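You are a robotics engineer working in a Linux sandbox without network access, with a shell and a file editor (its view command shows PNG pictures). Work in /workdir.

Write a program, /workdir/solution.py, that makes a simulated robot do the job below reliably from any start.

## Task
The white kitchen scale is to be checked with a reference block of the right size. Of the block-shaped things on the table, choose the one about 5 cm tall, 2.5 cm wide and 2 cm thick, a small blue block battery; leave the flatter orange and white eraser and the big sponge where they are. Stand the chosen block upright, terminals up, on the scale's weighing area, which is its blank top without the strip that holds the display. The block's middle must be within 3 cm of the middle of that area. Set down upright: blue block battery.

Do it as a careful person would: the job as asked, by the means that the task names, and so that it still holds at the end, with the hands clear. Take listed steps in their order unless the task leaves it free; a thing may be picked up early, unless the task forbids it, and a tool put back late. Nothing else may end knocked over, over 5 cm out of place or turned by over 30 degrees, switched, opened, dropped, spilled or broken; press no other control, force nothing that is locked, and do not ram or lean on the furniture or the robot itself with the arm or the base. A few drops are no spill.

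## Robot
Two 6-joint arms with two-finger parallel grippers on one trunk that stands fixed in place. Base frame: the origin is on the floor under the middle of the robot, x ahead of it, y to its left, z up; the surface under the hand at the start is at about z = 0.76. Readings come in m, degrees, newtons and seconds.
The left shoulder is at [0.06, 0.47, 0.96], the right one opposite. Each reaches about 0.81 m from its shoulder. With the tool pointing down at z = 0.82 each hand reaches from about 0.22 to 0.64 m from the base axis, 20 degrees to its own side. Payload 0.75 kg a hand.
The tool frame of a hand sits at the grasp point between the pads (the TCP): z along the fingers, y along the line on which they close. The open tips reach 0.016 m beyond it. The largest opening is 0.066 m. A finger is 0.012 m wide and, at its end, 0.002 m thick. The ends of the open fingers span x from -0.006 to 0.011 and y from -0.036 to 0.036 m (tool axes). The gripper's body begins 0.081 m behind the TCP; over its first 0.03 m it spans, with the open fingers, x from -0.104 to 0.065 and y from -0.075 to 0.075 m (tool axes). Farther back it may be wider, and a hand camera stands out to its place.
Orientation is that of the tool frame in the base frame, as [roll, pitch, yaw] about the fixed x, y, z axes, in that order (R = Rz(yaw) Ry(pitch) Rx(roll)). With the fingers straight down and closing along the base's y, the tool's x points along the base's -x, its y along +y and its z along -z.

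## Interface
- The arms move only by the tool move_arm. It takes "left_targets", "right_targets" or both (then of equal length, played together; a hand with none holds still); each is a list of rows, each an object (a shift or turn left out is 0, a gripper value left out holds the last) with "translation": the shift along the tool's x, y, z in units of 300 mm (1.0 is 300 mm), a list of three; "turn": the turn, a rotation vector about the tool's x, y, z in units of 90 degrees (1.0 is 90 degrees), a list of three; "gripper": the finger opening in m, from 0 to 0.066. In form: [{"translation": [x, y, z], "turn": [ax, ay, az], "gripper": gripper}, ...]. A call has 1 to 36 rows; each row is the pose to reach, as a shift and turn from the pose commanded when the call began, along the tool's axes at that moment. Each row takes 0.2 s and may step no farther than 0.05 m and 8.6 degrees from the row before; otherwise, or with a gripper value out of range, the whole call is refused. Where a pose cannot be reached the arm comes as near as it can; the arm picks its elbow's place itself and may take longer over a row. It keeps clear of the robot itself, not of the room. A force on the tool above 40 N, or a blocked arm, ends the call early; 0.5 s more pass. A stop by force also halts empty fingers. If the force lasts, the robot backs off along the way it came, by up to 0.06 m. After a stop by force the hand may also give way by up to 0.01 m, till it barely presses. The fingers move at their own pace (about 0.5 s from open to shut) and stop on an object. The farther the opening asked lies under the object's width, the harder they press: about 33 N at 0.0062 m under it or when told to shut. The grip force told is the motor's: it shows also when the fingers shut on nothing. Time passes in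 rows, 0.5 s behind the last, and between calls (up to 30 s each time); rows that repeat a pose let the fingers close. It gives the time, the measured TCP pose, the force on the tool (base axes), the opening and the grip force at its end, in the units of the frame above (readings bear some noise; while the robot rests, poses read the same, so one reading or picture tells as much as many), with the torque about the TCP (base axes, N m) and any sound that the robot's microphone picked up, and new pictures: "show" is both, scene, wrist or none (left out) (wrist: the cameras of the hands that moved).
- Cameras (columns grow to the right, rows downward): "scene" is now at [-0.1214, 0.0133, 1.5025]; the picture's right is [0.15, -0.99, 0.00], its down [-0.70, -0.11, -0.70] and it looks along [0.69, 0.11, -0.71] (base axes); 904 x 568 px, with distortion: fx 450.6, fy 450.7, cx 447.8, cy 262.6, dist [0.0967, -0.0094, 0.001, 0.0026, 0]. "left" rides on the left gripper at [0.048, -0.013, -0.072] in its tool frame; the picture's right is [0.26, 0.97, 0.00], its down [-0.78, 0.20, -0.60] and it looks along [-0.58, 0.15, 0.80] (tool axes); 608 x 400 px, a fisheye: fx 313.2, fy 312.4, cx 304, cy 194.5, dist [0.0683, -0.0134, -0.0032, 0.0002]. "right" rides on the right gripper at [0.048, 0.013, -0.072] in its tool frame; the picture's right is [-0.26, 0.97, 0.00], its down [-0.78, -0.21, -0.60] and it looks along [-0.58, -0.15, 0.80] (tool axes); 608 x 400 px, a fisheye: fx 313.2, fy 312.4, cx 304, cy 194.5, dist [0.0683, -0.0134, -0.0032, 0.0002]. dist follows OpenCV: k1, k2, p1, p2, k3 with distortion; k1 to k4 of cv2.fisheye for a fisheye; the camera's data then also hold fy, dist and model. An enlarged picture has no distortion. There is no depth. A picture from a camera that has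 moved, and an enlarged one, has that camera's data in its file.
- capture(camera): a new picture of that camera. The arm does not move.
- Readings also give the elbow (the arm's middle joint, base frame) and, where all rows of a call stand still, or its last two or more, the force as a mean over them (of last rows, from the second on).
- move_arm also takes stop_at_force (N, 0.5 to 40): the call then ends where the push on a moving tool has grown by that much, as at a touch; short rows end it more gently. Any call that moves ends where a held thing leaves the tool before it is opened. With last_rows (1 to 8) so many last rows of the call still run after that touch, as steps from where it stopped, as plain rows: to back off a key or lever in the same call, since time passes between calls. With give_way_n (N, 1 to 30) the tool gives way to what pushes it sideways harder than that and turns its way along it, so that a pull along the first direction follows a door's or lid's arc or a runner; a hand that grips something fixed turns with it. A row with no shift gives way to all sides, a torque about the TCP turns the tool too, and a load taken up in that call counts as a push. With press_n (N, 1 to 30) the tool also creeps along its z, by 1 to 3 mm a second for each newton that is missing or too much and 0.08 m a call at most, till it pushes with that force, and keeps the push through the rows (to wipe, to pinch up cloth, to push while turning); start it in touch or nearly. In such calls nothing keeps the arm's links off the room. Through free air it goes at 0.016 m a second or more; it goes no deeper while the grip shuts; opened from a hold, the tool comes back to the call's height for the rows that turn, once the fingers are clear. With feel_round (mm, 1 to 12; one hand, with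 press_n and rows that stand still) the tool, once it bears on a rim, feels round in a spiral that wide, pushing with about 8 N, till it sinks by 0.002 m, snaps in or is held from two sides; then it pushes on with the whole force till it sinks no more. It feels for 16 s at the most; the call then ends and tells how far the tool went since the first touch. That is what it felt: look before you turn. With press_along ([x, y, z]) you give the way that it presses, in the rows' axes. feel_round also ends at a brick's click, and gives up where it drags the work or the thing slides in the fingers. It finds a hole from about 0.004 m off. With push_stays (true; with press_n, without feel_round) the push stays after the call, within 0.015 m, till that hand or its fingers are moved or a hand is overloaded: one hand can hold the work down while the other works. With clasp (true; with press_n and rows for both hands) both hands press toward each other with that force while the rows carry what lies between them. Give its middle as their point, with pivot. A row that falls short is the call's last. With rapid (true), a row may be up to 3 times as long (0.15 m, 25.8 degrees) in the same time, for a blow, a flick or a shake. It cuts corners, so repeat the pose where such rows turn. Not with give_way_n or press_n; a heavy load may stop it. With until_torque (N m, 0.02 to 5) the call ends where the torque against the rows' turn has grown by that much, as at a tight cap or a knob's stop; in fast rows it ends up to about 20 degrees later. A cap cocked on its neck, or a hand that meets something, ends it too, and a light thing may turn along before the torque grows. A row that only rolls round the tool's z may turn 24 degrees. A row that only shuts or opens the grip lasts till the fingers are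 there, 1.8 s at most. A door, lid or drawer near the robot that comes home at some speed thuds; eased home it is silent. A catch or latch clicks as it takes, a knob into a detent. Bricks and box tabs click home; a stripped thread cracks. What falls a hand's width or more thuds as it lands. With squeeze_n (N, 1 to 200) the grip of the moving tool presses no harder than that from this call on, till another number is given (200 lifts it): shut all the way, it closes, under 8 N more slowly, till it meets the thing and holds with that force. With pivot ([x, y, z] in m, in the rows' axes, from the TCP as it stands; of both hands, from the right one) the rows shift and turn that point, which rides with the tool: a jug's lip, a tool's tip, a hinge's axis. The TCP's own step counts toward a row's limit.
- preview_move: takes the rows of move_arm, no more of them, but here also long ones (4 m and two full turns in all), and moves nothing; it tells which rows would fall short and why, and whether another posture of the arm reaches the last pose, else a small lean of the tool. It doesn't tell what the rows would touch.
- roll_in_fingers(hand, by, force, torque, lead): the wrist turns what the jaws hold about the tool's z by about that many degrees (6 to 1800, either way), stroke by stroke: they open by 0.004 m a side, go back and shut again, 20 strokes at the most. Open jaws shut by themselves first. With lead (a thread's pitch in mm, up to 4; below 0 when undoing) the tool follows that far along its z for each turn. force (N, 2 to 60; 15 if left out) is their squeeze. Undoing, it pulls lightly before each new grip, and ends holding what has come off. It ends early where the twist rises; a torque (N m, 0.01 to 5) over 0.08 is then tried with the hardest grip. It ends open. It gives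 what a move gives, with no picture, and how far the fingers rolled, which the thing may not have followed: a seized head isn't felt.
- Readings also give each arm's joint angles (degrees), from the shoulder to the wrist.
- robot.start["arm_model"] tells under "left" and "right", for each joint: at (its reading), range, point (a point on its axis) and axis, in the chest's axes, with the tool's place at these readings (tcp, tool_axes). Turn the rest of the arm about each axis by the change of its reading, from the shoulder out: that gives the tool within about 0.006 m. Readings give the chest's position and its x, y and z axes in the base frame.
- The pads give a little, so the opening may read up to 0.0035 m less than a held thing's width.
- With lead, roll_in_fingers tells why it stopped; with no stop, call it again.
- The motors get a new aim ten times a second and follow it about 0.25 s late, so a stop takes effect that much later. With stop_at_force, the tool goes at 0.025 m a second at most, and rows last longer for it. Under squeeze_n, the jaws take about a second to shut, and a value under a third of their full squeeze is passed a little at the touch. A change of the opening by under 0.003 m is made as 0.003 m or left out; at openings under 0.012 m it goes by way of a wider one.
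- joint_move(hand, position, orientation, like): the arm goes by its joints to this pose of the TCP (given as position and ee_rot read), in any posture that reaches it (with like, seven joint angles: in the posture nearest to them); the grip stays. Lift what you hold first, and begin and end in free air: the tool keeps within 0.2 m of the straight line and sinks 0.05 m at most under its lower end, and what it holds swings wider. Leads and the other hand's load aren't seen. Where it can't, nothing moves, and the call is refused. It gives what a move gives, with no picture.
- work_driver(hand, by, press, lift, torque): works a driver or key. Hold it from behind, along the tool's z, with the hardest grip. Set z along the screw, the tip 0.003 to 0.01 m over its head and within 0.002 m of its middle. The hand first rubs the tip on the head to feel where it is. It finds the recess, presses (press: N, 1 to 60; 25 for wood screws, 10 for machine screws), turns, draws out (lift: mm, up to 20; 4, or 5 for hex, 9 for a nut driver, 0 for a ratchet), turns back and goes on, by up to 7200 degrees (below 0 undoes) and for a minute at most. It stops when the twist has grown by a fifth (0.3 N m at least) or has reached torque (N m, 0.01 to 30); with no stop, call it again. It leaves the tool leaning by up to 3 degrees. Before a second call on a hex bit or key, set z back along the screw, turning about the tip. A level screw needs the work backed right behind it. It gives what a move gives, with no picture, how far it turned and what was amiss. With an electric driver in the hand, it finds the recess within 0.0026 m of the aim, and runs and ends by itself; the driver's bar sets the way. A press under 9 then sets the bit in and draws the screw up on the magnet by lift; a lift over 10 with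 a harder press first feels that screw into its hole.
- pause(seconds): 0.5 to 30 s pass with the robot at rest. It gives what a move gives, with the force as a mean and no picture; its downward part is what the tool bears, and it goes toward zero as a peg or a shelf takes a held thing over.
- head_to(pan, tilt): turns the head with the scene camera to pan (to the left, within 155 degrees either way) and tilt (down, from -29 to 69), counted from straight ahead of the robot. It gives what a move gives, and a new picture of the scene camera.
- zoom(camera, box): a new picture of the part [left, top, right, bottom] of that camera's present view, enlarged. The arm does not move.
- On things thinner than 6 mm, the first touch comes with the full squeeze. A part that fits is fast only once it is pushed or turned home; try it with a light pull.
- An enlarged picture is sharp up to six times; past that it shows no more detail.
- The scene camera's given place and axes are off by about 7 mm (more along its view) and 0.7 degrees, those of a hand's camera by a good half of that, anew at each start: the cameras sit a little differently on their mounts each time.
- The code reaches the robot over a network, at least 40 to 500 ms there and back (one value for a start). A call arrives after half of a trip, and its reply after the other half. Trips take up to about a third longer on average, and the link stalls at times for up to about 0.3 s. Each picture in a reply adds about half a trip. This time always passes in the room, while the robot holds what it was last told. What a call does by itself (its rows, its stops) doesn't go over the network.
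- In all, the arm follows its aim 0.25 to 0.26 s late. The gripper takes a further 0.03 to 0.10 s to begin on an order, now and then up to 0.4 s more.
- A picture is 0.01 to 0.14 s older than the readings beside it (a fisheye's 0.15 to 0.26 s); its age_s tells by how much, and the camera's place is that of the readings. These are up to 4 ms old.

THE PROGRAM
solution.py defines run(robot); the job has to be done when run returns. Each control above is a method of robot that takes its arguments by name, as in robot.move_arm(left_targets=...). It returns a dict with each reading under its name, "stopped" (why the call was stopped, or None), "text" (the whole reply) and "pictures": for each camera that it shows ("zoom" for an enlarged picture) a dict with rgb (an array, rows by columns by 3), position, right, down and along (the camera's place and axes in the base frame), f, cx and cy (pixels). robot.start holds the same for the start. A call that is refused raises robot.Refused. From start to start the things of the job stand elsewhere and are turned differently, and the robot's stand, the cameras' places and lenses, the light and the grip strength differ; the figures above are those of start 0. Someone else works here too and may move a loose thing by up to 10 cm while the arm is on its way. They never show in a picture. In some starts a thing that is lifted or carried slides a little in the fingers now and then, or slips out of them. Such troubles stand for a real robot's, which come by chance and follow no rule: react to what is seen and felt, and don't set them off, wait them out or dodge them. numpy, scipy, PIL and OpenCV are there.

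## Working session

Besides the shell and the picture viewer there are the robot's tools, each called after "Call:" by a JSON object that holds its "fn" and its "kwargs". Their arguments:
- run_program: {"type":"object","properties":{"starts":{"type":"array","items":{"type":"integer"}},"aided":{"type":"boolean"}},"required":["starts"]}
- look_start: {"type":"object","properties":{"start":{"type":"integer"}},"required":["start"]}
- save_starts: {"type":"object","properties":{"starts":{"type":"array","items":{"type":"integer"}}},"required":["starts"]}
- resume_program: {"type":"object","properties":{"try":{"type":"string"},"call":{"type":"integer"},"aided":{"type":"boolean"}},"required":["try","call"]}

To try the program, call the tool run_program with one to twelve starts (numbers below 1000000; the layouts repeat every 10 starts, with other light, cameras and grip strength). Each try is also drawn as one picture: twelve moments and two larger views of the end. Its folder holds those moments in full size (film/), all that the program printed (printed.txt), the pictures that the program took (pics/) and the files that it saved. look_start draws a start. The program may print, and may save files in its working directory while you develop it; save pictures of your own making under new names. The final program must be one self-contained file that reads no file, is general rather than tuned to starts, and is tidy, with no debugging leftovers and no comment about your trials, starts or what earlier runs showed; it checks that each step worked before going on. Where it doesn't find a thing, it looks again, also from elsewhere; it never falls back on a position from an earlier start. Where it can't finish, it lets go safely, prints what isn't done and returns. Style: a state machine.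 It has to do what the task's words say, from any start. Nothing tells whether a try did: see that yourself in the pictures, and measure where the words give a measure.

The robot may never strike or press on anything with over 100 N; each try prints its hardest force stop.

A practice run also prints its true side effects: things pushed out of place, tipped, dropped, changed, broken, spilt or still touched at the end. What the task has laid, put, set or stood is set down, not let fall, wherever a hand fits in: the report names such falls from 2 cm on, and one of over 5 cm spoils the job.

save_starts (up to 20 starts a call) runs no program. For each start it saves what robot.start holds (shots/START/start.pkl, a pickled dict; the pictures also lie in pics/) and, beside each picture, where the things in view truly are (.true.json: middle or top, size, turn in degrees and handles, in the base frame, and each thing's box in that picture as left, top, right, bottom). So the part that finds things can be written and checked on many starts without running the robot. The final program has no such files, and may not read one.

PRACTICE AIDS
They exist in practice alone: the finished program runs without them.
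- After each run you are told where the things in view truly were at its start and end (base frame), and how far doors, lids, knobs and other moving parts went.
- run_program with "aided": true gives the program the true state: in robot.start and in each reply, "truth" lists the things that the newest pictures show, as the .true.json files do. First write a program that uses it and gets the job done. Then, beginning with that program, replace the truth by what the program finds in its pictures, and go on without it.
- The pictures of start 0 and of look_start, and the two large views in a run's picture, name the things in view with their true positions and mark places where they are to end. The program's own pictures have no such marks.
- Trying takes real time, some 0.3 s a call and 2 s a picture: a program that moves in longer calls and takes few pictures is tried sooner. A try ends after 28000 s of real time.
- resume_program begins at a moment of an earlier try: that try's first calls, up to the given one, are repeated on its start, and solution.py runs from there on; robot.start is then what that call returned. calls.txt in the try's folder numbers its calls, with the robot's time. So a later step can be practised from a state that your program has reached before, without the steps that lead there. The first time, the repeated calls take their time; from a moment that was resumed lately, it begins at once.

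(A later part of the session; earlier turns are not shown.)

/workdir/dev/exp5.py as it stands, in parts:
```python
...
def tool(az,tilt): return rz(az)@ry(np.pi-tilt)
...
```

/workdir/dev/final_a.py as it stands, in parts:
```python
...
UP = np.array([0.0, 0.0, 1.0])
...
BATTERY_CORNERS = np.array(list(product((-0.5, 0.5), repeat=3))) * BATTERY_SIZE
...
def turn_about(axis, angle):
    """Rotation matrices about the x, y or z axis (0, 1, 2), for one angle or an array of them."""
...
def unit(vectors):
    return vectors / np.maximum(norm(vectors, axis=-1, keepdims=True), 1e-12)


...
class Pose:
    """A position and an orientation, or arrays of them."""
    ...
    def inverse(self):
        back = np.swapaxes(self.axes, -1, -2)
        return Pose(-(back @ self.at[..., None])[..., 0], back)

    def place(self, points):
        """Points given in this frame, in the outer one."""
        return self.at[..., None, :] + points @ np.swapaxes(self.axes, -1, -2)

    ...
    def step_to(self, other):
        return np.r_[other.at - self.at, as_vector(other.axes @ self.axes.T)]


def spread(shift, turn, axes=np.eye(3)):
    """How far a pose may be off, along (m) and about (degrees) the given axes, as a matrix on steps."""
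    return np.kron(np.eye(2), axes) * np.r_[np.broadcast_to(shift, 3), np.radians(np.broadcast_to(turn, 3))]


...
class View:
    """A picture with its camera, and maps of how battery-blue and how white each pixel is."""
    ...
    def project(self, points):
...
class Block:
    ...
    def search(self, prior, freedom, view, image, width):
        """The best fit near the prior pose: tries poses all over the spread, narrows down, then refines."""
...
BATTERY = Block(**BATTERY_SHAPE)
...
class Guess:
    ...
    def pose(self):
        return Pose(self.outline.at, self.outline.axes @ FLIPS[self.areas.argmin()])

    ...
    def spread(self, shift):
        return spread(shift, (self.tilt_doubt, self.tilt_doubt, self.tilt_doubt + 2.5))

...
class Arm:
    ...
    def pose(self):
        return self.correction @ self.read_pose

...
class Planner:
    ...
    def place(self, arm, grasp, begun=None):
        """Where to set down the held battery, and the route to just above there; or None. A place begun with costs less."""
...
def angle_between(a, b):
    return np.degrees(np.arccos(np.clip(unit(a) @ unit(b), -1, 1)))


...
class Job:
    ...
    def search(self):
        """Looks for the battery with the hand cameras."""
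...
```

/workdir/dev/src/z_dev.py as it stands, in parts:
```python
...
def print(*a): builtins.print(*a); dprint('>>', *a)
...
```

View /workdir/dev/s222.png

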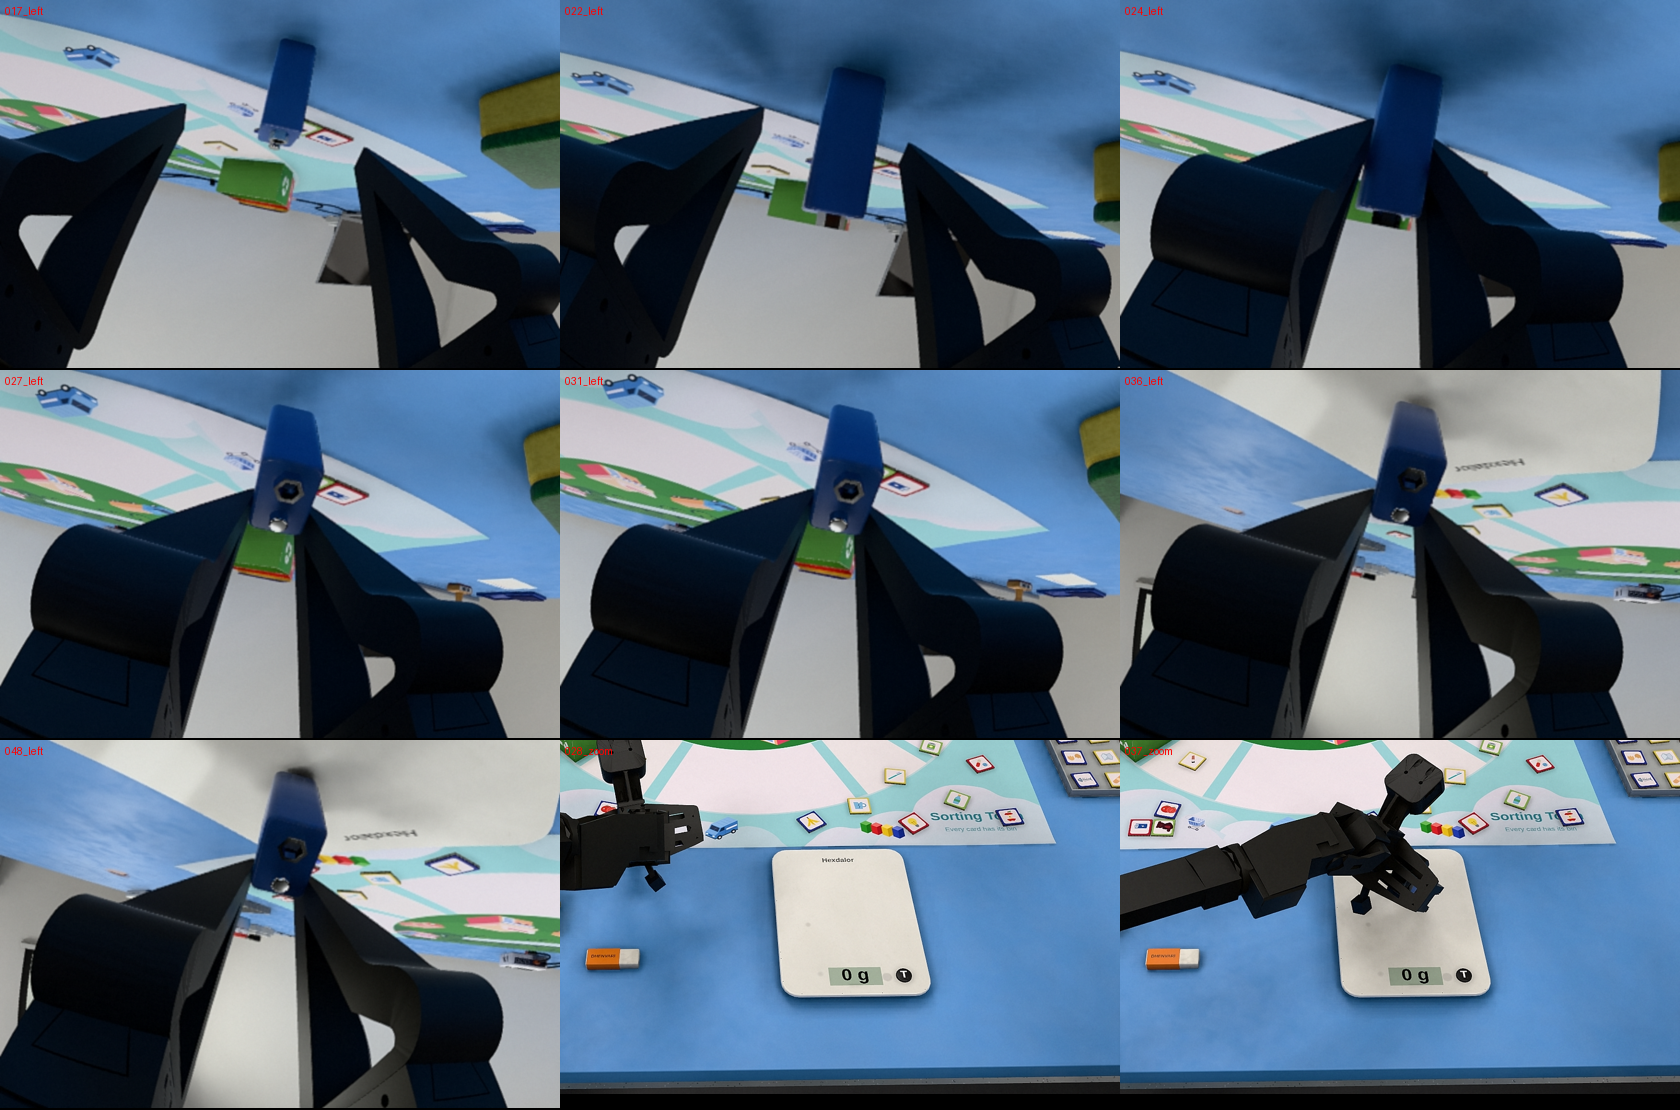

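```bash
cd /workdir; sed -n 1,258p solution.py; cat runs/024_start222/pics/048_left.json
```

```text
"""Stands the blue block battery upright, terminals up, on the middle of the kitchen scale's weighing area."""
from contextlib import suppress
from dataclasses import dataclass
from itertools import product

import cv2
import numpy as np
from numpy.linalg import norm
from scipy.spatial.transform import Rotation

UP = np.array([0.0, 0.0, 1.0])
TABLE_Z = 0.76
BATTERY_SIZE = np.array([0.0261, 0.017, 0.0453])  # the body; its z points to the terminals
BATTERY_CORNERS = np.array(list(product((-0.5, 0.5), repeat=3))) * BATTERY_SIZE
SCALE_SIZE = np.array([0.22, 0.17, 0.018])  # its x points away from the display
SCALE_PLATE = 0.005  # thickness of the white top plate
PAN_OFFSET = 0.018  # from the middle of the scale to the middle of the weighing area


# ---------------------------------------------------------------- geometry

def turn_about(axis, angle):
    """Rotation matrices about the x, y or z axis (0, 1, 2), for one angle or an array of them."""
    angle = np.asarray(angle, float)
    i, j = (axis + 1) % 3, (axis + 2) % 3
    matrix = np.zeros(angle.shape + (3, 3))
    matrix[..., axis, axis] = 1
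    matrix[..., i, i] = matrix[..., j, j] = np.cos(angle)
    matrix[..., j, i] = np.sin(angle)
    matrix[..., i, j] = -np.sin(angle)
    return matrix


def unit(vectors):
    return vectors / np.maximum(norm(vectors, axis=-1, keepdims=True), 1e-12)


def ramp(values, zero, one):
    return np.clip((values - zero) / (one - zero), 0, 1)


def as_matrix(rotation_vector):
    return Rotation.from_rotvec(rotation_vector).as_matrix()


def as_vector(matrix):
    return Rotation.from_matrix(matrix).as_rotvec()


@dataclass(frozen=True)
class Pose:
    """A position and an orientation, or arrays of them."""
    at: np.ndarray
    axes: np.ndarray

    def __matmul__(self, other):
        return Pose(self.at + (self.axes @ other.at[..., None])[..., 0], self.axes @ other.axes)

    def __getitem__(self, index):
        return Pose(self.at[index], self.axes[index])

    @staticmethod
    def stack(poses):
        return Pose(np.array([pose.at for pose in poses]), np.array([pose.axes for pose in poses]))

    def inverse(self):
        back = np.swapaxes(self.axes, -1, -2)
        return Pose(-(back @ self.at[..., None])[..., 0], back)

    def place(self, points):
        """Points given in this frame, in the outer one."""
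        return self.at[..., None, :] + points @ np.swapaxes(self.axes, -1, -2)

    def shifted(self, shift):
        return Pose(self.at + shift, self.axes)

    def backed(self, distance):
        """Moved back along its own z."""
        return self.shifted(-distance * self.axes[..., 2])

    def moved(self, step):
        """Moved by a step of six numbers: a shift and a rotation vector, both in the outer axes."""
        return Pose(self.at + step[..., :3], as_matrix(step[..., 3:]) @ self.axes)

    def step_to(self, other):
        return np.r_[other.at - self.at, as_vector(other.axes @ self.axes.T)]


def spread(shift, turn, axes=np.eye(3)):
    """How far a pose may be off, along (m) and about (degrees) the given axes, as a matrix on steps."""
    return np.kron(np.eye(2), axes) * np.r_[np.broadcast_to(shift, 3), np.radians(np.broadcast_to(turn, 3))]


def surprise(expected, found, freedom):
    """The square of the step between two poses, in units of the spread."""
    return norm(np.linalg.solve(freedom, expected.step_to(found))) ** 2


# ---------------------------------------------------------------- vision

class View:
    """A picture with its camera, and maps of how battery-blue and how white each pixel is."""

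    def __init__(self, picture, correction=None):
        self.picture = picture
        self.camera = Pose(np.array(picture["position"], float),
                           np.array([picture["right"], picture["down"], picture["along"]], float).T)
        if correction is not None:
            self.camera = correction @ self.camera
        self.colour = smooth = cv2.GaussianBlur(picture["rgb"].astype(np.float32), (0, 0), 0.9)
        red, green, blue = np.log(smooth + 16).transpose(2, 0, 1)
        self.light = green
        self.cool = blue - red
        table = (self.cool > 0.4) & (self.cool < 1.2) & (smooth[..., 1] > 70)

        def beyond(values, reference, usual):
            return values - (np.median(values[reference]) if reference.mean() > 0.01 else usual)

        matt = beyond(blue - green - 0.1 * (green - red), table, 0.28)
        glossy = beyond(blue - green - 0.5 * (green - red), table, 0.12)
        self.tone = np.where(self.cool > 0.25, np.maximum(matt, glossy), np.minimum(matt, -0.1))
        # From sheen to deep shade the table's colour keeps to one curve; the battery's lies on its violet side.
        curve = 0.52 * (1 - np.exp(-np.maximum(green - red, 0) / 0.38))
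        violet = beyond(blue - green - curve, table & (smooth[..., 2] < 245), 0.0)
        self.blue = ramp(violet, -0.01, 0.13) * ramp(self.cool, 0.15, 0.3) * ramp(smooth[..., 2], 25, 50)
        self.white = ramp(np.abs(self.cool), 0.5, 0.2) * ramp(smooth[..., 1], 50, 100)
        self.dark = ramp(smooth.max(axis=2), 70, 45)

    def project(self, points):
        picture = self.picture
        x, y, z = np.moveaxis((points - self.camera.at) @ self.camera.axes, -1, 0)
        x, y = x / np.maximum(z, 1e-4), y / np.maximum(z, 1e-4)
        k = picture.get("dist")
        if picture.get("model") == "fisheye":
            radius = np.maximum(np.hypot(x, y), 1e-9)
            angle = np.arctan(radius)
            gain = angle * np.polyval([*k[::-1], 1], angle ** 2) / radius
            x, y = x * gain, y * gain
        elif k is not None:
            square = np.minimum(x * x + y * y, 3.0)
            gain = np.polyval([k[4], k[1], k[0], 1], square)
            x, y = (x * gain + 2 * k[2] * x * y + k[3] * (square + 2 * x * x),
                    y * gain + 2 * k[3] * x * y + k[2] * (square + 2 * y * y))
        return np.stack([picture["cx"] + picture["f"] * x, picture["cy"] + picture.get("fy", picture["f"]) * y], -1)

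    def sample(self, image, points):
        """The map's values where the points are seen; NaN outside the picture."""
        pixels = self.project(points).astype(np.float32)
        values = cv2.remap(image, pixels.reshape(-1, pixels.shape[-2], 2), None, cv2.INTER_LINEAR,
                           borderMode=cv2.BORDER_CONSTANT, borderValue=np.nan)
        return values.reshape(pixels.shape[:-1] + image.shape[2:])


@dataclass(frozen=True)
class Fit:
    pose: Pose
    seen: float  # share of the outline that lies in the picture
    matched: float  # share of that on which the picture has an edge
    information: np.ndarray

    @property
    def quality(self):
        return self.seen * self.matched


class Block:
    """A box with rounded edges whose outline is fitted to a map on which it stands out.

    Faces that are seen at less than the grazing angle (its sine) count as no part of it.
    """

    def __init__(self, size, rounding, corner, spacing, grazing=0.0):
        self.grazing = grazing
        points, tangents, faces = [], [], []
        for axis, sign_a, sign_b in product(range(3), (-1, 1), (-1, 1)):
            along, a, b = np.roll(np.eye(3), -axis, axis=0) * [[1], [sign_a], [sign_b]]
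            reach = size[axis] / 2 - corner
            for t in np.linspace(-reach, reach, int(max(0, 2 * reach / spacing + 1))):
                points.append(t * along + (a + b) * (size / 2 - rounding[axis]))
                tangents.append(along)
                faces.append((a, b))
        self.points, self.tangents, self.faces = np.array(points), np.array(tangents), np.array(faces)
        self.rounding = self.tangents @ np.array(rounding)[:, None]

    def outline(self, pose, view):
        """Points on the edges, their outward directions in the picture, and weights that are zero off the outline."""
        rays = unit(self.points - pose.inverse().place(view.camera.at[None]))
        facing = (self.faces * rays[..., None, :]).sum(-1) < -self.grazing
        across = np.cross(self.tangents, rays)
        weights = norm(across, axis=-1) * (facing[..., 0] != facing[..., 1])
        outward = unit(across) * np.sign((across * self.faces.sum(1)).sum(-1, keepdims=True))
        return pose.place(self.points + self.rounding * outward), outward @ np.swapaxes(pose.axes, -1, -2), weights

    def contrast(self, poses, view, image, width):
        """For each pose, how much more the map shows just inside the outline than just outside it."""
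        points, outward, weights = self.outline(poses, view)
        step = sum(view.sample(image, points - part * outward) - view.sample(image, points + part * outward)
                   for part in (width / 3, width))
        return (np.nan_to_num(step) * weights).sum(-1) / weights.sum(-1) / 2

    def edges(self, pose, view, image, reach):
        """Looks across the outline, as far as reach, for the place where the map falls."""
        points, outward, weights = self.outline(pose, view)
        on = weights > 0
        points, outward, weights = points[on], outward[on], weights[on]
        pixel = norm(pose.at - view.camera.at) / view.picture["f"]
        pace = max(0.7 * pixel, reach / 14)
        half = int(np.ceil(reach / pace)) + 3
        offsets = pace * np.arange(-half, half + 1)
        probes = points[:, None] + offsets[:, None] * outward[:, None]
        profile, colour = view.sample(image, probes), view.sample(view.colour, probes)
        seen = ~np.isnan(profile[:, half - 3:half + 4]).any(axis=1)
        fall = sum(share * (profile[:, 3 - k:2 * half - 2 - k] - profile[:, 3 + k:2 * half - 2 + k])
                   for k, share in ((1, 0.4), (2, 0.35), (3, 0.25)))
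        fall, offsets = np.maximum(np.nan_to_num(fall), 0), offsets[3:-3]
        best = np.argmax(fall * (1 - 0.4 * (offsets / offsets[-1]) ** 2), axis=1)
        change = np.nan_to_num(norm(colour[:, 4:-2] - colour[:, 2:-4], axis=-1))
        peak = change ** 4 * (np.abs(np.arange(len(offsets)) - best[:, None]) <= 3) + 1e-12
        strength = ramp(fall[np.arange(len(best)), best], 0.12, 0.35) * seen
        return points, outward, peak @ offsets / peak.sum(1), strength, weights, seen

    def refine(self, pose, prior, freedom, view, image, reach):
        """Draws the outline onto the edges, with the pose held near the prior one by the given spread."""
        noise = 0.0002 + 0.6 * norm(pose.at - view.camera.at) / view.picture["f"]
        stiffness = np.linalg.inv(freedom @ freedom.T)
        for share in (1, 1, 0.6, 0.4, 0.3, 0.3):
            points, outward, offsets, strength, weights, seen = self.edges(pose, view, image, max(reach * share, 4 * noise))
            slope = np.c_[outward, np.cross(points - pose.at, outward)]
            step = np.zeros(6)
            for tolerance in np.maximum(reach * share * np.array([0.6, 0.3, 0.15]), 1.5 * noise):
                agreement = 1 / (1 + ((offsets - slope @ step) / tolerance) ** 2) ** 2
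                weighted = slope.T * (strength * weights * agreement) / (2 * noise) ** 2
                information = weighted @ slope
                step = np.linalg.solve(information + stiffness, weighted @ offsets + stiffness @ pose.step_to(prior))
            pose = pose.moved(step)
        close = np.abs(offsets - slope @ step) < 2.5 * noise
        matched = weights @ (strength * close) / max(weights @ seen, 1e-9)
        return Fit(pose, weights @ seen / weights.sum(), matched, information)

    def search(self, prior, freedom, view, image, width):
        """The best fit near the prior pose: tries poses all over the spread, narrows down, then refines."""
        draws = np.random.default_rng(0).normal(size=(900, 6))
        kept = np.zeros((1, 6))
        for scatter, probe in ((1.1, 2 * width), (0.35, width), (0.15, width / 2)):
            tried = np.r_[kept, kept[np.arange(len(draws)) % len(kept)] + scatter * draws]
            score = self.contrast(prior.moved(tried @ freedom.T), view, image, probe) - 0.004 * (tried ** 2).sum(1)
            kept = tried[np.argsort(-score)[:12]]
        fits = [self.refine(prior.moved(freedom @ start), prior, freedom, view, image, 1.5 * width) for start in kept[:3]]
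        return max(fits, key=lambda fit: fit.quality)


BATTERY_SHAPE = dict(size=BATTERY_SIZE, rounding=(0.001, 0.001, 0.0026), corner=0.0025, spacing=0.0025)
BATTERY = Block(**BATTERY_SHAPE)
MIRRORING_BATTERY = Block(**BATTERY_SHAPE, grazing=0.3)  # a side seen at a grazing angle may mirror its background
PLATE = Block(np.r_[SCALE_SIZE[:2], SCALE_PLATE], rounding=(0.001, 0.001, 0.0), corner=0.022, spacing=0.008)
FLIPS = [np.eye(3)] + [turn_about(axis, np.pi) for axis in range(3)]
RESTS = [np.eye(3), turn_about(0, -np.pi / 2), turn_about(1, np.pi / 2)]  # standing, lying flat, lying on edge

{"position": [0.3838, -0.0939, 0.8473], "right": [0.5718, 0.7705, -0.2814], "down": [0.2738, 0.144, 0.9509], "along": [0.7733, -0.6209, -0.1286], "f": 313.2, "cx": 304.0, "cy": 194.5, "fy": 312.4, "dist": [0.0683, -0.0134, -0.0032, 0.0002], "model": "fisheye", "age_s": 0.244}
```

```bash
cd /workdir; sed -n 500,855p solution.py; ls dev dev/src; cat dev/build.sh; cat dev/ed.py
```

```text
    return sorted(guess for guess in guesses if least < 0.0004 and guess.areas.min() < least + 0.00025)[:5]


# ---------------------------------------------------------------- arms

class Link:
    """The robot, with its latest readings."""

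    def __init__(self, robot):
        self.robot = robot
        self.readings = robot.start

    def call(self, control, **arguments):
        reply = getattr(self.robot, control)(**arguments)
        if "left_position" in reply:
            self.readings = reply
        return reply


class Setback(Exception):
    """A step did not work out."""


class Arm:
    """One arm. Its six angles are waist, shoulder, elbow, forearm roll, wrist pitch and tool roll.

    The readings are off by small angles in each joint, which are learnt from sightings of the hand camera.
    Poses are true ones, as far as known; angles are as the motors read them.
    """
    JOINTS = [0, 1, 3, 4, 5, 6]
    # Command minus reading while a joint falls or rises, and how far that may vary; the shoulder's is per metre of reach.
    USUAL_LAG = np.radians([[-0.1, -5.2, -0.87, -0.2, -0.3, -0.2], [0.1, -0.7, 0.0, 0.2, 0.3, 0.1]])
    LAG_RANGE = np.radians([0.3, 1.6, 0.5, 0.4, 0.4, 0.4])
    # How far the six joint offsets and the shift of the whole arm may be off at first, and change between postures.
    FIRST_DOUBT = np.r_[np.radians([1.2, 1, 1, 3, 2.5, 3]), 0.008, 0.008, 0.002]
    DRIFT = np.r_[np.radians([0.2, 0.3, 0.3, 0.7, 0.5, 0.7]), 0.001, 0.001, 0.001]

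    def __init__(self, link, side):
        self.link, self.side = link, side
        start = link.robot.start
        model = start["arm_model"][side]
        points = np.array([*model["point"], model["tcp"]]) + start["chest position"]
        self.shoulder = points[1]
        self.upper, self.fore, self.hand = (norm(points[b] - points[a]) for a, b in ((1, 3), (3, 5), (5, 7)))
        mirror = np.sign(model["axis"][0][2])
        self.sign = np.array([mirror, 1, 1, mirror, 1, mirror])
        lean, slope = (np.arccos(unit(points[b] - points[a])[2]) for a, b in ((1, 3), (3, 5)))
        self.zero = np.r_[0, np.radians(model["at"])[[1, 3]] - [lean, slope - lean], 0, 0, 0]
        self.limits = np.sort((np.radians(model["range"])[self.JOINTS].T - self.zero) * self.sign, axis=0)
        self.error = np.zeros(9)
        self.covariance = np.diag(self.FIRST_DOUBT ** 2)
        self.calibrated = False
        self.lag = self.USUAL_LAG.copy()
        self.aim = None  # the pose last commanded
        self.aim_known = False
        self.home = Pose(self.shoulder + [0.26, 0.05 * mirror, 0.07], turn_about(2, 0.2 * mirror) @ FLIPS[2])
        self.parked = False

    # Kinematics

    def forward(self, angles):
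        waist, shoulder, elbow, roll, pitch, twist = np.moveaxis(angles, -1, 0)
        upper = turn_about(2, waist) @ turn_about(1, shoulder)
        fore = upper @ turn_about(1, elbow)
        tool = fore @ turn_about(2, roll) @ turn_about(1, pitch) @ turn_about(2, twist)
        return Pose(self.shoulder + self.upper * upper[..., 2] + self.fore * fore[..., 2] + self.hand * tool[..., 2], tool)

    def reach_for(self, point, tip):
        """Waist, shoulder and elbow angles that bring a tip, given from the elbow in the forearm's axes, to the point."""
        x, y, z = np.moveaxis(point - self.shoulder, -1, 0)
        radius = np.sqrt(np.maximum(x * x + y * y - tip[..., 1] ** 2, 1e-6))
        length = np.hypot(tip[..., 0], tip[..., 2])
        bend = np.arccos(np.clip((radius ** 2 + z * z - self.upper ** 2 - length ** 2) / (2 * self.upper * length), -1, 1))
        shoulder = np.arctan2(radius, z) - np.arctan2(length * np.sin(bend), self.upper + length * np.cos(bend))
        return np.stack([np.arctan2(y, x) - np.arctan2(tip[..., 1], radius), shoulder,
                         bend - np.arctan2(tip[..., 0], tip[..., 2])], -1)

    def posture(self, pose):
        """The angles that give the pose, with the wrist pitched downward."""
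        arm = self.reach_for(pose.at - self.error[6:] - self.hand * pose.axes[..., 2], self.fore * UP)
        m = np.swapaxes(turn_about(2, arm[..., 0]) @ turn_about(1, arm[..., 1] + arm[..., 2]), -1, -2) @ pose.axes
        wrist = np.stack([np.arctan2(m[..., 1, 2], m[..., 0, 2]), np.arccos(np.clip(m[..., 2, 2], -1, 1)),
                          np.arctan2(m[..., 2, 1], -m[..., 2, 0])], -1)
        return np.concatenate([arm, wrist], -1) - self.error[:6]

    def pose_at(self, angles, error=None):
        error = self.error if error is None else error
        return self.forward(angles + error[:6]).shifted(error[6:])

    def leeway(self, angles):
        """For each joint, the angle left to its nearer limit; the elbow must also stay a little bent."""
        left = np.minimum(angles - self.limits[0], self.limits[1] - angles)
        left[..., 2] = np.minimum(left[..., 2], angles[..., 2] + self.error[2] - np.radians(6))
        return left

    # Readings

    @property
    def angles(self):
        return (np.radians(self.link.readings[self.side + "_joint angles"])[self.JOINTS] - self.zero) * self.sign

    @property
    def read_pose(self):
        readings = self.link.readings
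        return Pose(np.array(readings[self.side + "_position"]),
                    Rotation.from_euler("xyz", readings[self.side + "_ee_rot"], degrees=True).as_matrix())

    @property
    def correction(self):
        return self.pose_at(self.angles) @ self.forward(self.angles).inverse()

    @property
    def pose(self):
        return self.correction @ self.read_pose

    @property
    def gap(self):
        return self.link.readings[self.side + "_finger_gap"]

    def look(self):
        return View(self.link.call("capture", camera=self.side)["pictures"][self.side], self.correction)

    # Calibration

    def sensitivity(self, seen):
        """How a pose seen by the hand camera changes with each of the arm's errors."""
        relative = self.pose_at(self.angles).inverse() @ seen
        return np.array([seen.step_to(self.pose_at(self.angles, self.error + nudge) @ relative)
                         for nudge in 1e-5 * np.eye(9)]).T / 1e-5

    def doubt(self, seen, own):
        """The spread of a pose in the hand camera's picture, given the spread of the thing's own pose."""
        slope = self.sensitivity(seen)
        return np.linalg.cholesky(slope @ self.covariance @ slope.T + own @ own.T)

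    def learn(self, fit, known, own):
        """Corrects the arm's errors by a sighting of a thing whose pose is known to within its own spread."""
        noise = own @ own.T + np.linalg.inv(fit.information + np.eye(6))
        slope = self.sensitivity(fit.pose)
        gain = self.covariance @ slope.T @ np.linalg.inv(slope @ self.covariance @ slope.T + noise)
        self.error = self.error + gain @ fit.pose.step_to(known)
        self.covariance = self.covariance - gain @ slope @ self.covariance + np.diag(self.DRIFT ** 2)

    # Motion

    def park(self):
        """Goes by the joints to the side of the table, out of the scene camera's view."""
        if not self.parked:
            like = np.insert(np.degrees(self.posture(self.home) * self.sign + self.zero), 2, 0)
            reply = self.link.call("joint_move", hand=self.side, position=self.home.at.tolist(), like=like.tolist(),
                                   orientation=Rotation.from_matrix(self.home.axes).as_euler("xyz", degrees=True).tolist())
            self.parked = self.aim_known = not reply["stopped"]
            self.aim = self.home if self.parked else self.sagged_from()

    def lag_scale(self, angles):
        reach = self.upper * np.sin(angles[1]) + self.fore * np.sin(angles[1] + angles[2])
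        return np.array([1, max(reach, 0.2), 1, 1, 1, 1])

    def sagged_from(self):
        """The command that goes with the readings once the arm has sagged to rest."""
        return self.forward(self.angles + self.lag[1] * self.lag_scale(self.angles) * [0, 1, 0, 0, 0, 0])

    def commanded(self):
        return self.posture(self.aim.shifted(self.error[6:])) + self.error[:6]

    def line(self, start, goal, pace=0.012):
        """Angles along the straight way from one pose to another."""
        step = start.step_to(goal)
        count = int(max(norm(step[:3]) / pace, norm(step[3:]) / np.radians(4))) + 1
        return self.posture(start.moved(np.linspace(0, 1, count + 1)[1:, None] * step))

    def sweep(self, start, goal, pace):
        """Angles along a turn of all joints together, easing in and out, with the tool's height changing in step."""
        ends = self.pose_at(np.array([start, goal])).at
        count = int(max(norm(ends[1] - ends[0]) / pace, np.abs(goal - start).max() / np.radians(5))) + 2
        even = np.linspace(0, 1, count + 1)
        shares = even - 0.1 * np.sin(2 * np.pi * even)
        path = start + shares[:, None] * (goal - start) + self.error[:6]
        points = self.forward(path).at
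        points[:, 2] = points[0, 2] + shares * (points[-1, 2] - points[0, 2])
        hand = (turn_about(2, path[:, 3]) @ turn_about(1, path[:, 4]))[..., 2]
        path[:, :3] = self.reach_for(points, self.fore * UP + self.hand * hand)
        return path[1:] - self.error[:6]

    def follow(self, path, opening=None):
        """Drives along the angles, leading each joint by its lag, and updates the lags from the outcome."""
        last = self.angles
        if self.leeway(path).min() < -np.radians(1) or np.abs(np.diff(np.r_[[last], path], axis=0)).max() > np.radians(40):
            raise Setback("the way is out of the arm's reach")
        self.parked = False
        lead = self.commanded() - last
        travelled = np.zeros(6)
        poses = [self.aim]
        for angles in path:
            change = np.where(np.abs(angles - last) > np.radians(0.08), angles - last, 0)
            lead = np.where(change == 0, lead, np.where(change > 0, self.lag[1], self.lag[0]) * self.lag_scale(angles))
            travelled = np.where(change * travelled < 0, change, travelled + change)
            last = last + change
            command = np.clip(last + lead, *self.limits)
            origin = poses[-1]
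            step = origin.step_to(self.forward(command))
            count = int(max(norm(step[:3]) / 0.045, norm(step[3:]) / np.radians(8))) + 1
            poses += [origin.moved(share * step) for share in np.linspace(0, 1, count + 1)[1:]]
        self.send(poses[1:] + poses[-1:], opening, preview=len(path) > 1)
        if not self.aim_known:
            self.aim, self.aim_known = self.forward(self.angles + lead), True
        else:
            seen = (command - self.angles) / self.lag_scale(command)
            moved = np.array([travelled < -np.radians(0.3), travelled > np.radians(0.3)])
            self.lag = np.clip(self.lag + moved * (seen - self.lag) * [0.3, 0.5, 0.4, 0.3, 0.3, 0.3],
                               self.USUAL_LAG - self.LAG_RANGE, self.USUAL_LAG + self.LAG_RANGE)

    def send(self, poses, opening=None, preview=False):
        grip = {} if opening is None else {"gripper": float(opening)}
        for first in range(0, len(poses), 36):
            part = poses[first:first + 36]
            rows = {self.side + "_targets": [
                {"translation": (row.at / 0.3).tolist(), "turn": (as_vector(row.axes) / (np.pi / 2)).tolist(), **grip}
                for row in (self.aim.inverse() @ pose for pose in part)]}
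            if preview:
                verdict = self.link.call("preview_move", **rows)["text"]
                if "fall short" in verdict:
                    raise Setback(verdict)
            reply = self.link.call("move_arm", **rows)
            if reply["stopped"] or "out of reach" in reply["text"]:
                self.aim, self.aim_known = self.sagged_from(), False
                raise Setback(reply["stopped"] or f"the {self.side} hand fell short of its aim")
            self.aim = part[-1]

    def glide(self, goal):
        self.follow(self.line(self.pose, goal))

    def draw_back(self, distance):
        """Moves the hand back along its fingers, by the distance or as far as the arm reaches."""
        path = self.line(self.pose, self.pose.backed(distance).shifted(0.008 * UP))
        path = path[np.logical_and.accumulate(self.leeway(path).min(axis=1) > 0)]
        if len(path):
            self.follow(path)

    def rise(self, height):
        """Turns the shoulder alone, which is possible from any posture, until the hand is at this height."""
        path = self.angles - np.outer(np.radians(np.arange(2, 40, 2)), [0, 1, 0, 0, 0, 0])
        self.follow(path[:1 + np.sum(self.pose_at(path).at[:, 2] < height)])

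    def touch_down(self, tool):
        """Lowers the hand through the pose until it meets a surface.

        Only the shoulder turns, so that the friction stays the same and a hand that stops following has touched.
        """
        lever = np.array([0, 1 / norm((tool.at - self.shoulder)[:2]), 0, 0, 0, 0])
        self.glide(self.pose_at(self.posture(tool) - 0.014 * lever))
        command = self.commanded()
        slack = (self.angles + self.lag[1] * self.lag_scale(self.angles) - command)[1] / lever[1]
        command += max(slack - 0.004, 0) * lever
        pressed = -0.012
        while pressed < 0.007:
            before = self.pose.at[2]
            if before < tool.at[2] - 0.03:
                raise Setback("no surface was met")
            command += 0.003 * lever
            self.send([self.forward(command)])
            sunk = before - self.pose.at[2]
            pressed = 0 if sunk > 0.0018 else pressed + 0.003 - max(sunk, 0)
        self.send([self.forward(command - 0.01 * lever)])

    def set_fingers(self, opening):
        self.send([self.aim] * 2, opening)


# ---------------------------------------------------------------- planning

FULL_OPENING = 0.066
STANDOFF = 0.07  # how far behind a grasp the hand stops for its first look
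CLEARANCE = 0.02  # how far over other things the battery is carried
HOVER = 0.024  # how far over its place the battery is brought


def hand_outline():
    """Points on the hand in the tool's axes, how each moves with the opening, and the room that each should have."""
    fingers = [(x, side * y, z, side, 0.002 if z > 0 else 0.004)
               for z, half, outer in ((0.016, 0.007, 0.003), (0.0, 0.011, 0.009), (-0.02, 0.018, 0.018),
                                      (-0.04, 0.025, 0.027), (-0.06, 0.03, 0.027))
               for x, y, side in product((-half, half), (0, outer), (-1, 1))]
    rail = product((-0.037, 0.03), np.linspace(-0.075, 0.075, 7), (-0.072, -0.1))
    camera = [(x, y, z) for (x, z), y in product(((0.053, -0.072), (0.065, -0.083), (0.065, -0.11)), (-0.034, 0, 0.034))]
    mount = [(x, y, z) for (x, z), y in product(((-0.07, -0.085), (-0.104, -0.1), (-0.115, -0.12)), (-0.028, 0, 0.028))]
    table = np.array(fingers + [(*point, 0, 0.008) for point in (*rail, *camera, *mount)])
    return table[:, :3], table[:, 3:4] * [0, 0.5, 0], table[:, 4]


HAND_POINTS, HAND_SPREAD, HAND_MARGINS = hand_outline()


def hand_points(opening):
    return HAND_POINTS + np.asarray(opening)[..., None, None] * HAND_SPREAD


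def grasp_table():
    """Ways to hold the battery, as poses of the tool in its axes, with a cost that favours deep grips on wide faces."""
    grasps, costs = [], []
    angles = np.radians(np.arange(0, 360, 7.5))
    for closing, way, angle, depth in product(range(3), (1, -1), angles, (0, 0.005, 0.01, 0.014)):
        y, a, b = np.roll(np.eye(3), -closing, axis=0)
        z = np.cos(angle) * a + np.sin(angle) * b
        for along in (0.0,) if closing == 2 else (0.003, 0.01):
            grasps.append(Pose(along * UP - depth * z, np.column_stack([np.cross(way * y, z), way * y, z])))
            costs.append((0.2, 0.0, 1.5)[closing] + 50 * depth + 20 * along)
    return Pose.stack(grasps), np.array(costs)


GRASPS, GRASP_COSTS = grasp_table()


def grip_width(grasp):
    return np.abs(grasp.axes[..., 1]) @ (BATTERY_SIZE + 0.003 * UP)


def crowding(tools, opening, relief):
    """The cost of the hand's nearness to the table and the things on it, at the poses and on the way in."""
    touch = near = 0
    for distance in (0, 0.02, 0.04):
        points = tools.backed(distance).place(hand_points(opening))
        touch = np.maximum(touch, (HAND_MARGINS - relief.room(points, relief.near)).max(-1))
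        near = np.maximum(near, (2 * HAND_MARGINS - relief.room(points, relief.wide)).max(-1))
    sunk = TABLE_Z - tools.place(hand_points(opening))[..., 2].min(-1)
    return np.where(sunk > 0.006, np.inf, 8 * (sunk > -0.0005) + 3 * ramp(touch, 0, 0.004) + 300 * touch + 60 * near)


def widest_opening(tool, width, relief):
    """The widest opening at which the fingers come no nearer to other things than they must."""
    openings = np.minimum(width + np.array([0.036, 0.028, 0.02, 0.014]), FULL_OPENING)
    return float(openings[np.argmin(crowding(tool, openings, relief) + [0, 0.1, 0.3, 1.0])])


def route(arm, start, goal, points, relief, margin, pace):
    """Angles that lead up, and angles that lead across and down to the goal, just high enough to keep the points clear.

    None if the way is out of reach.
    """
    def raised(angles):
        pose = arm.pose_at(angles)
        return np.r_[[angles], arm.line(pose, pose.shifted(UP * max(height - pose.at[2], 0)), min(pace, 0.02))]

    height = arm.pose_at(np.array([start, goal])).at[:, 2].min()
    for _ in range(20):
        up, down = raised(start), raised(goal)[::-1]
        across = arm.sweep(up[-1], down[0], pace)
        lack = margin - relief.room(arm.pose_at(np.r_[up[-1:], across]).place(points), relief.wide).min()
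        if lack < 0.001:
            path = np.r_[up, across, down[1:]]
            smooth = np.abs(np.diff(path, axis=0)).max() < np.radians(30)
            within = (arm.leeway(path) > np.minimum(arm.leeway(start), 0) - 0.005).all()
            return (up[1:], path[len(up):]) if smooth and within else None
        height += max(lack, 0.004)
    return None

dev:
a.png
an1.py
an3.py
an4.py
b.png
build.sh
data.py
ed.py
end024.png
exp1.py
exp2.py
exp3.py
exp4.py
exp5.py
final_a.py
head.py
kin.py
lib.py
s222.png
sheet.py
sheet0.png
sheet12.png
sheet16.png
sheet4.png
sheet8.png
showfits.py
src
src_v1
sum.py
t1.py
t10.py
t11.py
t12.py
t13.py
t14.py
t15.py
t16.py
t17.py
t18.py
t19.py
t2.py
t20.py
t21.py
t22.py
t23.py
t24.py
t25.py
t26.py
t27.py
t28.py
t29.py
t3.py
t4.py
t5.py
t6.py
t7.py
t8.py
t9.py
v1.py
v2.py
v3.py
x.py
x1.py
x_drop.py
x_edge.py
x_paths.py
x_short.py

dev/src:
a_base.py
b_vision.py
c_find.py
d_arm.py
e_plan.py
f_job.py
z_dev.py
#!/bin/bash
# build.sh final | dev [extra.py]
cd /workdir
cat dev/src/[a-y]_*.py > solution.py
if [ "$1" != final ]; then
python3 - "$2" <<'P'
import sys
s=open('dev/src/z_dev.py').read()
if sys.argv[1]: s=s.replace('#EXTRA',open(sys.argv[1]).read())
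open('solution.py','a').write(s)
P
fi
python3 -m py_compile solution.py && wc -l solution.py
A='dev/src/a_base.py'; B='dev/src/b_vision.py'; C='dev/src/c_find.py'; D='dev/src/d_arm.py'; P='dev/src/e_plan.py'; J='dev/src/f_job.py'; Z='dev/src/z_dev.py'
def sub(path, old, new):
    s=open(path).read(); assert s.count(old)==1,(path,old,s.count(old)); open(path,'w').write(s.replace(old,new))
def cut(path, a, b, new):
    s=open(path).read(); assert s.count(a)==1,(path,a,s.count(a)); i=s.index(a); j=s.index(b,i+1) if b else len(s); open(path,'w').write(s[:i]+new+s[j:])
```

```bash
cd /workdir; cat > dev/t30.py <<'E'
import sys, json, numpy as np, cv2
sys.path.insert(0,'dev')
from final_a import *
from PIL import Image, ImageDraw
def load(n,d='runs/024_start222/pics/'):
    j=json.load(open(d+n+'.json')); j['rgb']=np.array(Image.open(d+n+'.png').convert('RGB')); return j
camtool=Pose(np.array([0.048,-0.013,-0.072]), np.array([[0.26,0.97,0],[-0.78,0.2,-0.6],[-0.58,0.15,0.8]]).T)
u,_,vt=np.linalg.svd(camtool.axes); camtool=Pose(camtool.at,u@vt)
tiles=[]
base=None
for n in ['024_left','027_left','031_left','036_left','048_left']:
    v=View(load(n)); tool=v.camera@camtool.inverse()
    u,_,vt=np.linalg.svd(tool.axes); tool=Pose(tool.at,u@vt)
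    if base is None:
        y=tool.axes[:,1]; z=unit(UP-y*(UP@y)); base=tool.inverse()@Pose(tool.at,np.column_stack([np.cross(y,z),y,z]))
    res=[]
    for ang in range(-90,91,15):
        for dx,dz in product((-0.02,0,0.02),(-0.01,0.01,0.03)):
            pr=tool@Pose(base.at+[dx,0,dz],turn_about(1,np.radians(ang))@base.axes)
            f=BATTERY.search(pr,spread((0.008,0.002,0.008),(1.5,8,1.5),tool.axes),v,v.blue,0.003)
            res.append((f.quality,f))
    res.sort(key=lambda r:-r[0])
    for q,f in res[:3]:
        h=tool.inverse()@f.pose
        print(n,'q %.2f'%q,'in tool',np.round(h.at*1000,1),'turn',np.round(np.degrees(base.step_to(h)[3:]),1),'tilt from up %.1f'%angle_between(f.pose.axes[:,2],UP),'low z %.4f'%f.pose.place(BATTERY_CORNERS)[:,2].min())
    f=res[0][1]
    im=Image.fromarray(v.picture['rgb']).resize((1216,800)); d=ImageDraw.Draw(im)
    for p in v.project(f.pose.place(BATTERY.points))*2+0.5: d.ellipse([p[0]-1,p[1]-1,p[0]+1,p[1]+1],fill=(255,255,0))
    tiles.append(im.crop((450,20,850,520)))
M=Image.new('RGB',(400*5,500))
for i,t in enumerate(tiles): M.paste(t,(400*i,0))
M.save('dev/s222b.png')
E
time python3 dev/t30.py; cat dev/src/z_dev.py; cat dev/sum.py
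```

```text
024_left q 0.95 in tool [ 1.5 -1.1 11.4] turn [0.5 2.7 0.8] tilt from up 4.8 low z 0.7509
024_left q 0.95 in tool [ 1.4 -1.  11.7] turn [0.6 2.6 0.9] tilt from up 4.7 low z 0.7509
024_left q 0.95 in tool [ 1.3 -1.  11.9] turn [0.6 2.4 1. ] tilt from up 4.6 low z 0.7509
027_left q 0.97 in tool [14.8 -2.1 26. ] turn [  0.4 -32.4  -0.5] tilt from up 32.0 low z 0.7655
027_left q 0.97 in tool [14.8 -2.1 25.8] turn [  0.4 -32.4  -0.5] tilt from up 32.0 low z 0.7656
027_left q 0.97 in tool [14.6 -2.  26.4] turn [  0.6 -31.9  -0.4] tilt from up 31.5 low z 0.7653
031_left q 0.97 in tool [15.3 -2.3 24.8] turn [ -0.1 -34.   -0.7] tilt from up 33.2 low z 0.7745
031_left q 0.97 in tool [15.5 -2.4 24.3] turn [ -0.3 -34.5  -0.8] tilt from up 33.6 low z 0.7748
031_left q 0.97 in tool [15.2 -2.3 25.1] turn [  0.  -33.4  -0.7] tilt from up 32.6 low z 0.7743
036_left q 0.96 in tool [16.5 -1.7 27.3] turn [ -0.5 -34.9   0.6] tilt from up 37.9 low z 0.7794
036_left q 0.96 in tool [16.4 -1.7 27.5] turn [ -0.4 -34.6   0.6] tilt from up 37.5 low z 0.7793
036_left q 0.96 in tool [16.2 -1.6 28.1] turn [ -0.2 -34.    0.7] tilt from up 37.0 low z 0.7790
048_left q 0.96 in tool [18.2 -2.2 23.2] turn [ -1.7 -38.1   0.5] tilt from up 43.2 low z 0.7781
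048_left q 0.96 in tool [17.  -1.9 26.1] turn [ -0.9 -36.1   0.6] tilt from up 41.3 low z 0.7768
048_left q 0.96 in tool [16.8 -1.8 26.5] turn [ -0.7 -35.7   0.7] tilt from up 40.9 low z 0.7766


# ================================================================ DEV ONLY
import pickle, builtins, traceback, time
np.set_printoptions(precision=1, suppress=True, linewidth=200)
LOG = []
FITS = []
_OUT = open('out.txt', 'w')
def dprint(*a): builtins.print(*a, file=_OUT, flush=True)
def print(*a): builtins.print(*a); dprint('>>', *a)
TAG = ['']
TRUTH = {}
def _note(r):
    for o in r.get('truth', []): TRUTH[o['name']] = o
_call = Link.call
def _logged(self, control, **kw):
    r = _call(self, control, **kw); 
    if control != 'preview_move': LOG.append((control, TAG[0], kw, r)); _note(r)
    return r
Link.call = _logged
def _tb():
    b = TRUTH.get('block battery')
    return b and f"T{b['centre']} y{b['yaw']} t{b['tilt']}"
def _p(p): return 'None' if p is None else f"{np.round(p.at*1e3).astype(int).tolist()} x{np.degrees(np.arctan2(p.axes[1,0],p.axes[0,0])):.0f} z{np.round(p.axes[:,2],2).tolist()}"
def _wrap_state(name):
    fn = getattr(Job, name)
    def state(self):
        TAG[0] = name; t = time.process_time()
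        try: return fn(self)
        finally:
            a = self.arm
            dprint(f"[{name}] t={self.link.readings['time_s']} cpu={time.process_time()-t:.1f} {a.side} q={np.degrees(a.angles).round().astype(int).tolist()} gap={a.gap} bat={_p(self.battery)} {_tb()}")
            if name == 'judge': dprint('   scale', _p(self.scale), TRUTH.get('kitchen scale', {}).get('centre'))
            if name in ('plan','approach') and self.grasp is not None:
                tl = self.battery @ self.grasp
                dprint(f"   tilt {np.degrees(np.arccos(-tl.axes[2,2])):.0f} {'cam' if tl.axes[2,0]<0 else 'mount'}-low w {grip_width(self.grasp)*1e3:.0f} at {self.grasp.at*1e3} err {np.degrees(a.error[:6])} {a.error[6:]*1e3}")
            if name == 'carry': dprint('   goal', _p(self.goal))
    state.__name__ = name
    setattr(Job, name, state)
for _n in 'survey search judge plan calibrate approach line_up close_in grip carry set_down put_back withdraw recover finish give_up'.split(): _wrap_state(_n)
_search = Block.search
def _s(self, prior, freedom, view, image, width):
    f = _search(self, prior, freedom, view, image, width); s = prior.step_to(f.pose)
    kind = 'bat' if self is BATTERY else 'plate' if self is PLATE else 'mir'
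    FITS.append((TAG[0], kind, next(k for k in range(len(LOG)-1, -1, -1) if any(p is view.picture for p in LOG[k][3].get('pictures', {}).values())), view.camera.at, view.camera.axes, prior.at, prior.axes, f.pose.at, f.pose.axes, f.seen, f.matched))
    if view.picture.get('model') == 'fisheye':
        dprint(f"     fit {kind} d={s[:3]*1e3} {np.degrees(s[3:])} seen {f.seen:.2f} m {f.matched:.2f} -> {_p(f.pose)} {_tb() if kind=='bat' else ''}")
    return f
Block.search = _s
_follow = Arm.follow
def _f(self, path, opening=None):
    try: _follow(self, path, opening)
    finally:
        e = self.pose_at(path[-1]).step_to(self.pose)
        dprint(f"     move n={len(path)} z={self.pose.at[2]*1e3:.1f} e={e[:3]*1e3} dq={np.degrees(self.angles-path[-1])}")
Arm.follow = _f
_td = Arm.touch_down
def _t(self, tool):
    k = len(LOG)
    try: _td(self, tool)
    finally:
        dprint('     touch', f'want {tool.at[2]*1e3:.0f} got {self.pose.at[2]*1e3:.0f}', [round(r[self.side+'_position'][2]*1e3,1) for m,t,kw,r in LOG[k:]], 'Fz', [round(r[self.side+'_force'][2]) for m,t,kw,r in LOG[k:]][-5:], _tb())
Arm.touch_down = _t
def _rest(p): return ['edge','flat','up'][np.abs(p.axes[2]).argmax()]+('!' if p.axes[2,2]<-.7 else '')+f'{p.at[2]*1e3:.0f}'+(f'~{np.degrees(np.arccos(p.axes[2,2])):.0f}' if np.abs(p.axes[2]).max()<.99 else '')
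def _wrap_guess(name):
    fn = getattr(Job, name)
    def f(self, *a):
        try: return fn(self, *a)
        finally: dprint('     guesses', ' | '.join(f'{_rest(g.pose)} {(g.areas*1e6).round().astype(int).tolist()}' for g in self.guesses))
    setattr(Job, name, f)
_wrap_guess('find_battery'); _wrap_guess('identify')
def prepare(job): pass
#EXTRA
def run(robot):
    LOG.append(('start', '', {}, robot.start)); _note(robot.start)
    job = Job(robot)
    try:
        prepare(job)
        job.run()
    except Exception:
        dprint(traceback.format_exc()); raise
    finally:
        for a in job.arms: dprint(a.side, 'lag', np.round(np.degrees(a.lag), 2).tolist())
        pickle.dump(LOG, open('log.pkl', 'wb')); pickle.dump(FITS, open('fits.pkl', 'wb'))
import sys,glob,re
for d in sorted(glob.glob(f'/workdir/runs/{sys.argv[1]}_start*'),key=lambda s:int(s.split('start')[1])):
    if len(sys.argv)>2 and d.split('start')[1] not in sys.argv[2:]: continue
    T=open(d+'/out.txt').read().split('\n'); print('==',d.split('/')[-1])
    seq=[]; prev=None
    for i,l in enumerate(T):
        m=re.match(r'\[(\w+)\] t=([\d.]+) cpu=([\d.]+) (\w+) q=(\[.*?\]) gap=(\S+) bat=(.*)',l)
        if m:
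            s=m.group(1); seq.append(s[:4])
            if s=='judge': print('  judge',m.group(2),m.group(7)[:110])
            if s=='grip': print('  grip',m.group(4),m.group(5),tilt,m.group(6),m.group(7).split('T')[-1])
            if s=='carry': lastq=m.group(5)
        elif l.startswith('STAGED') or (l.startswith('     guesses') and '|' in l and 'g' in sys.argv[0:1]+[x for x in __import__('os').environ.get('V','')]): print('  ',l.strip()[:150])
        elif l.startswith('   tilt'): tilt=l.split(' err')[0].strip()
        elif l.startswith('     touch'): print('  ',lastq,re.sub(r'\[.*\] Fz',lambda m:str(m.group(0).count(',')+1)+' steps Fz',l.strip()))
        elif l.startswith(('>>','Trace','  File')) or 'Error' in l: print('  ',l[:170])
    print('  ',' '.join(seq)[:400])
real	4m25.742s
user	4m19.807s
sys	0m8.504s
```

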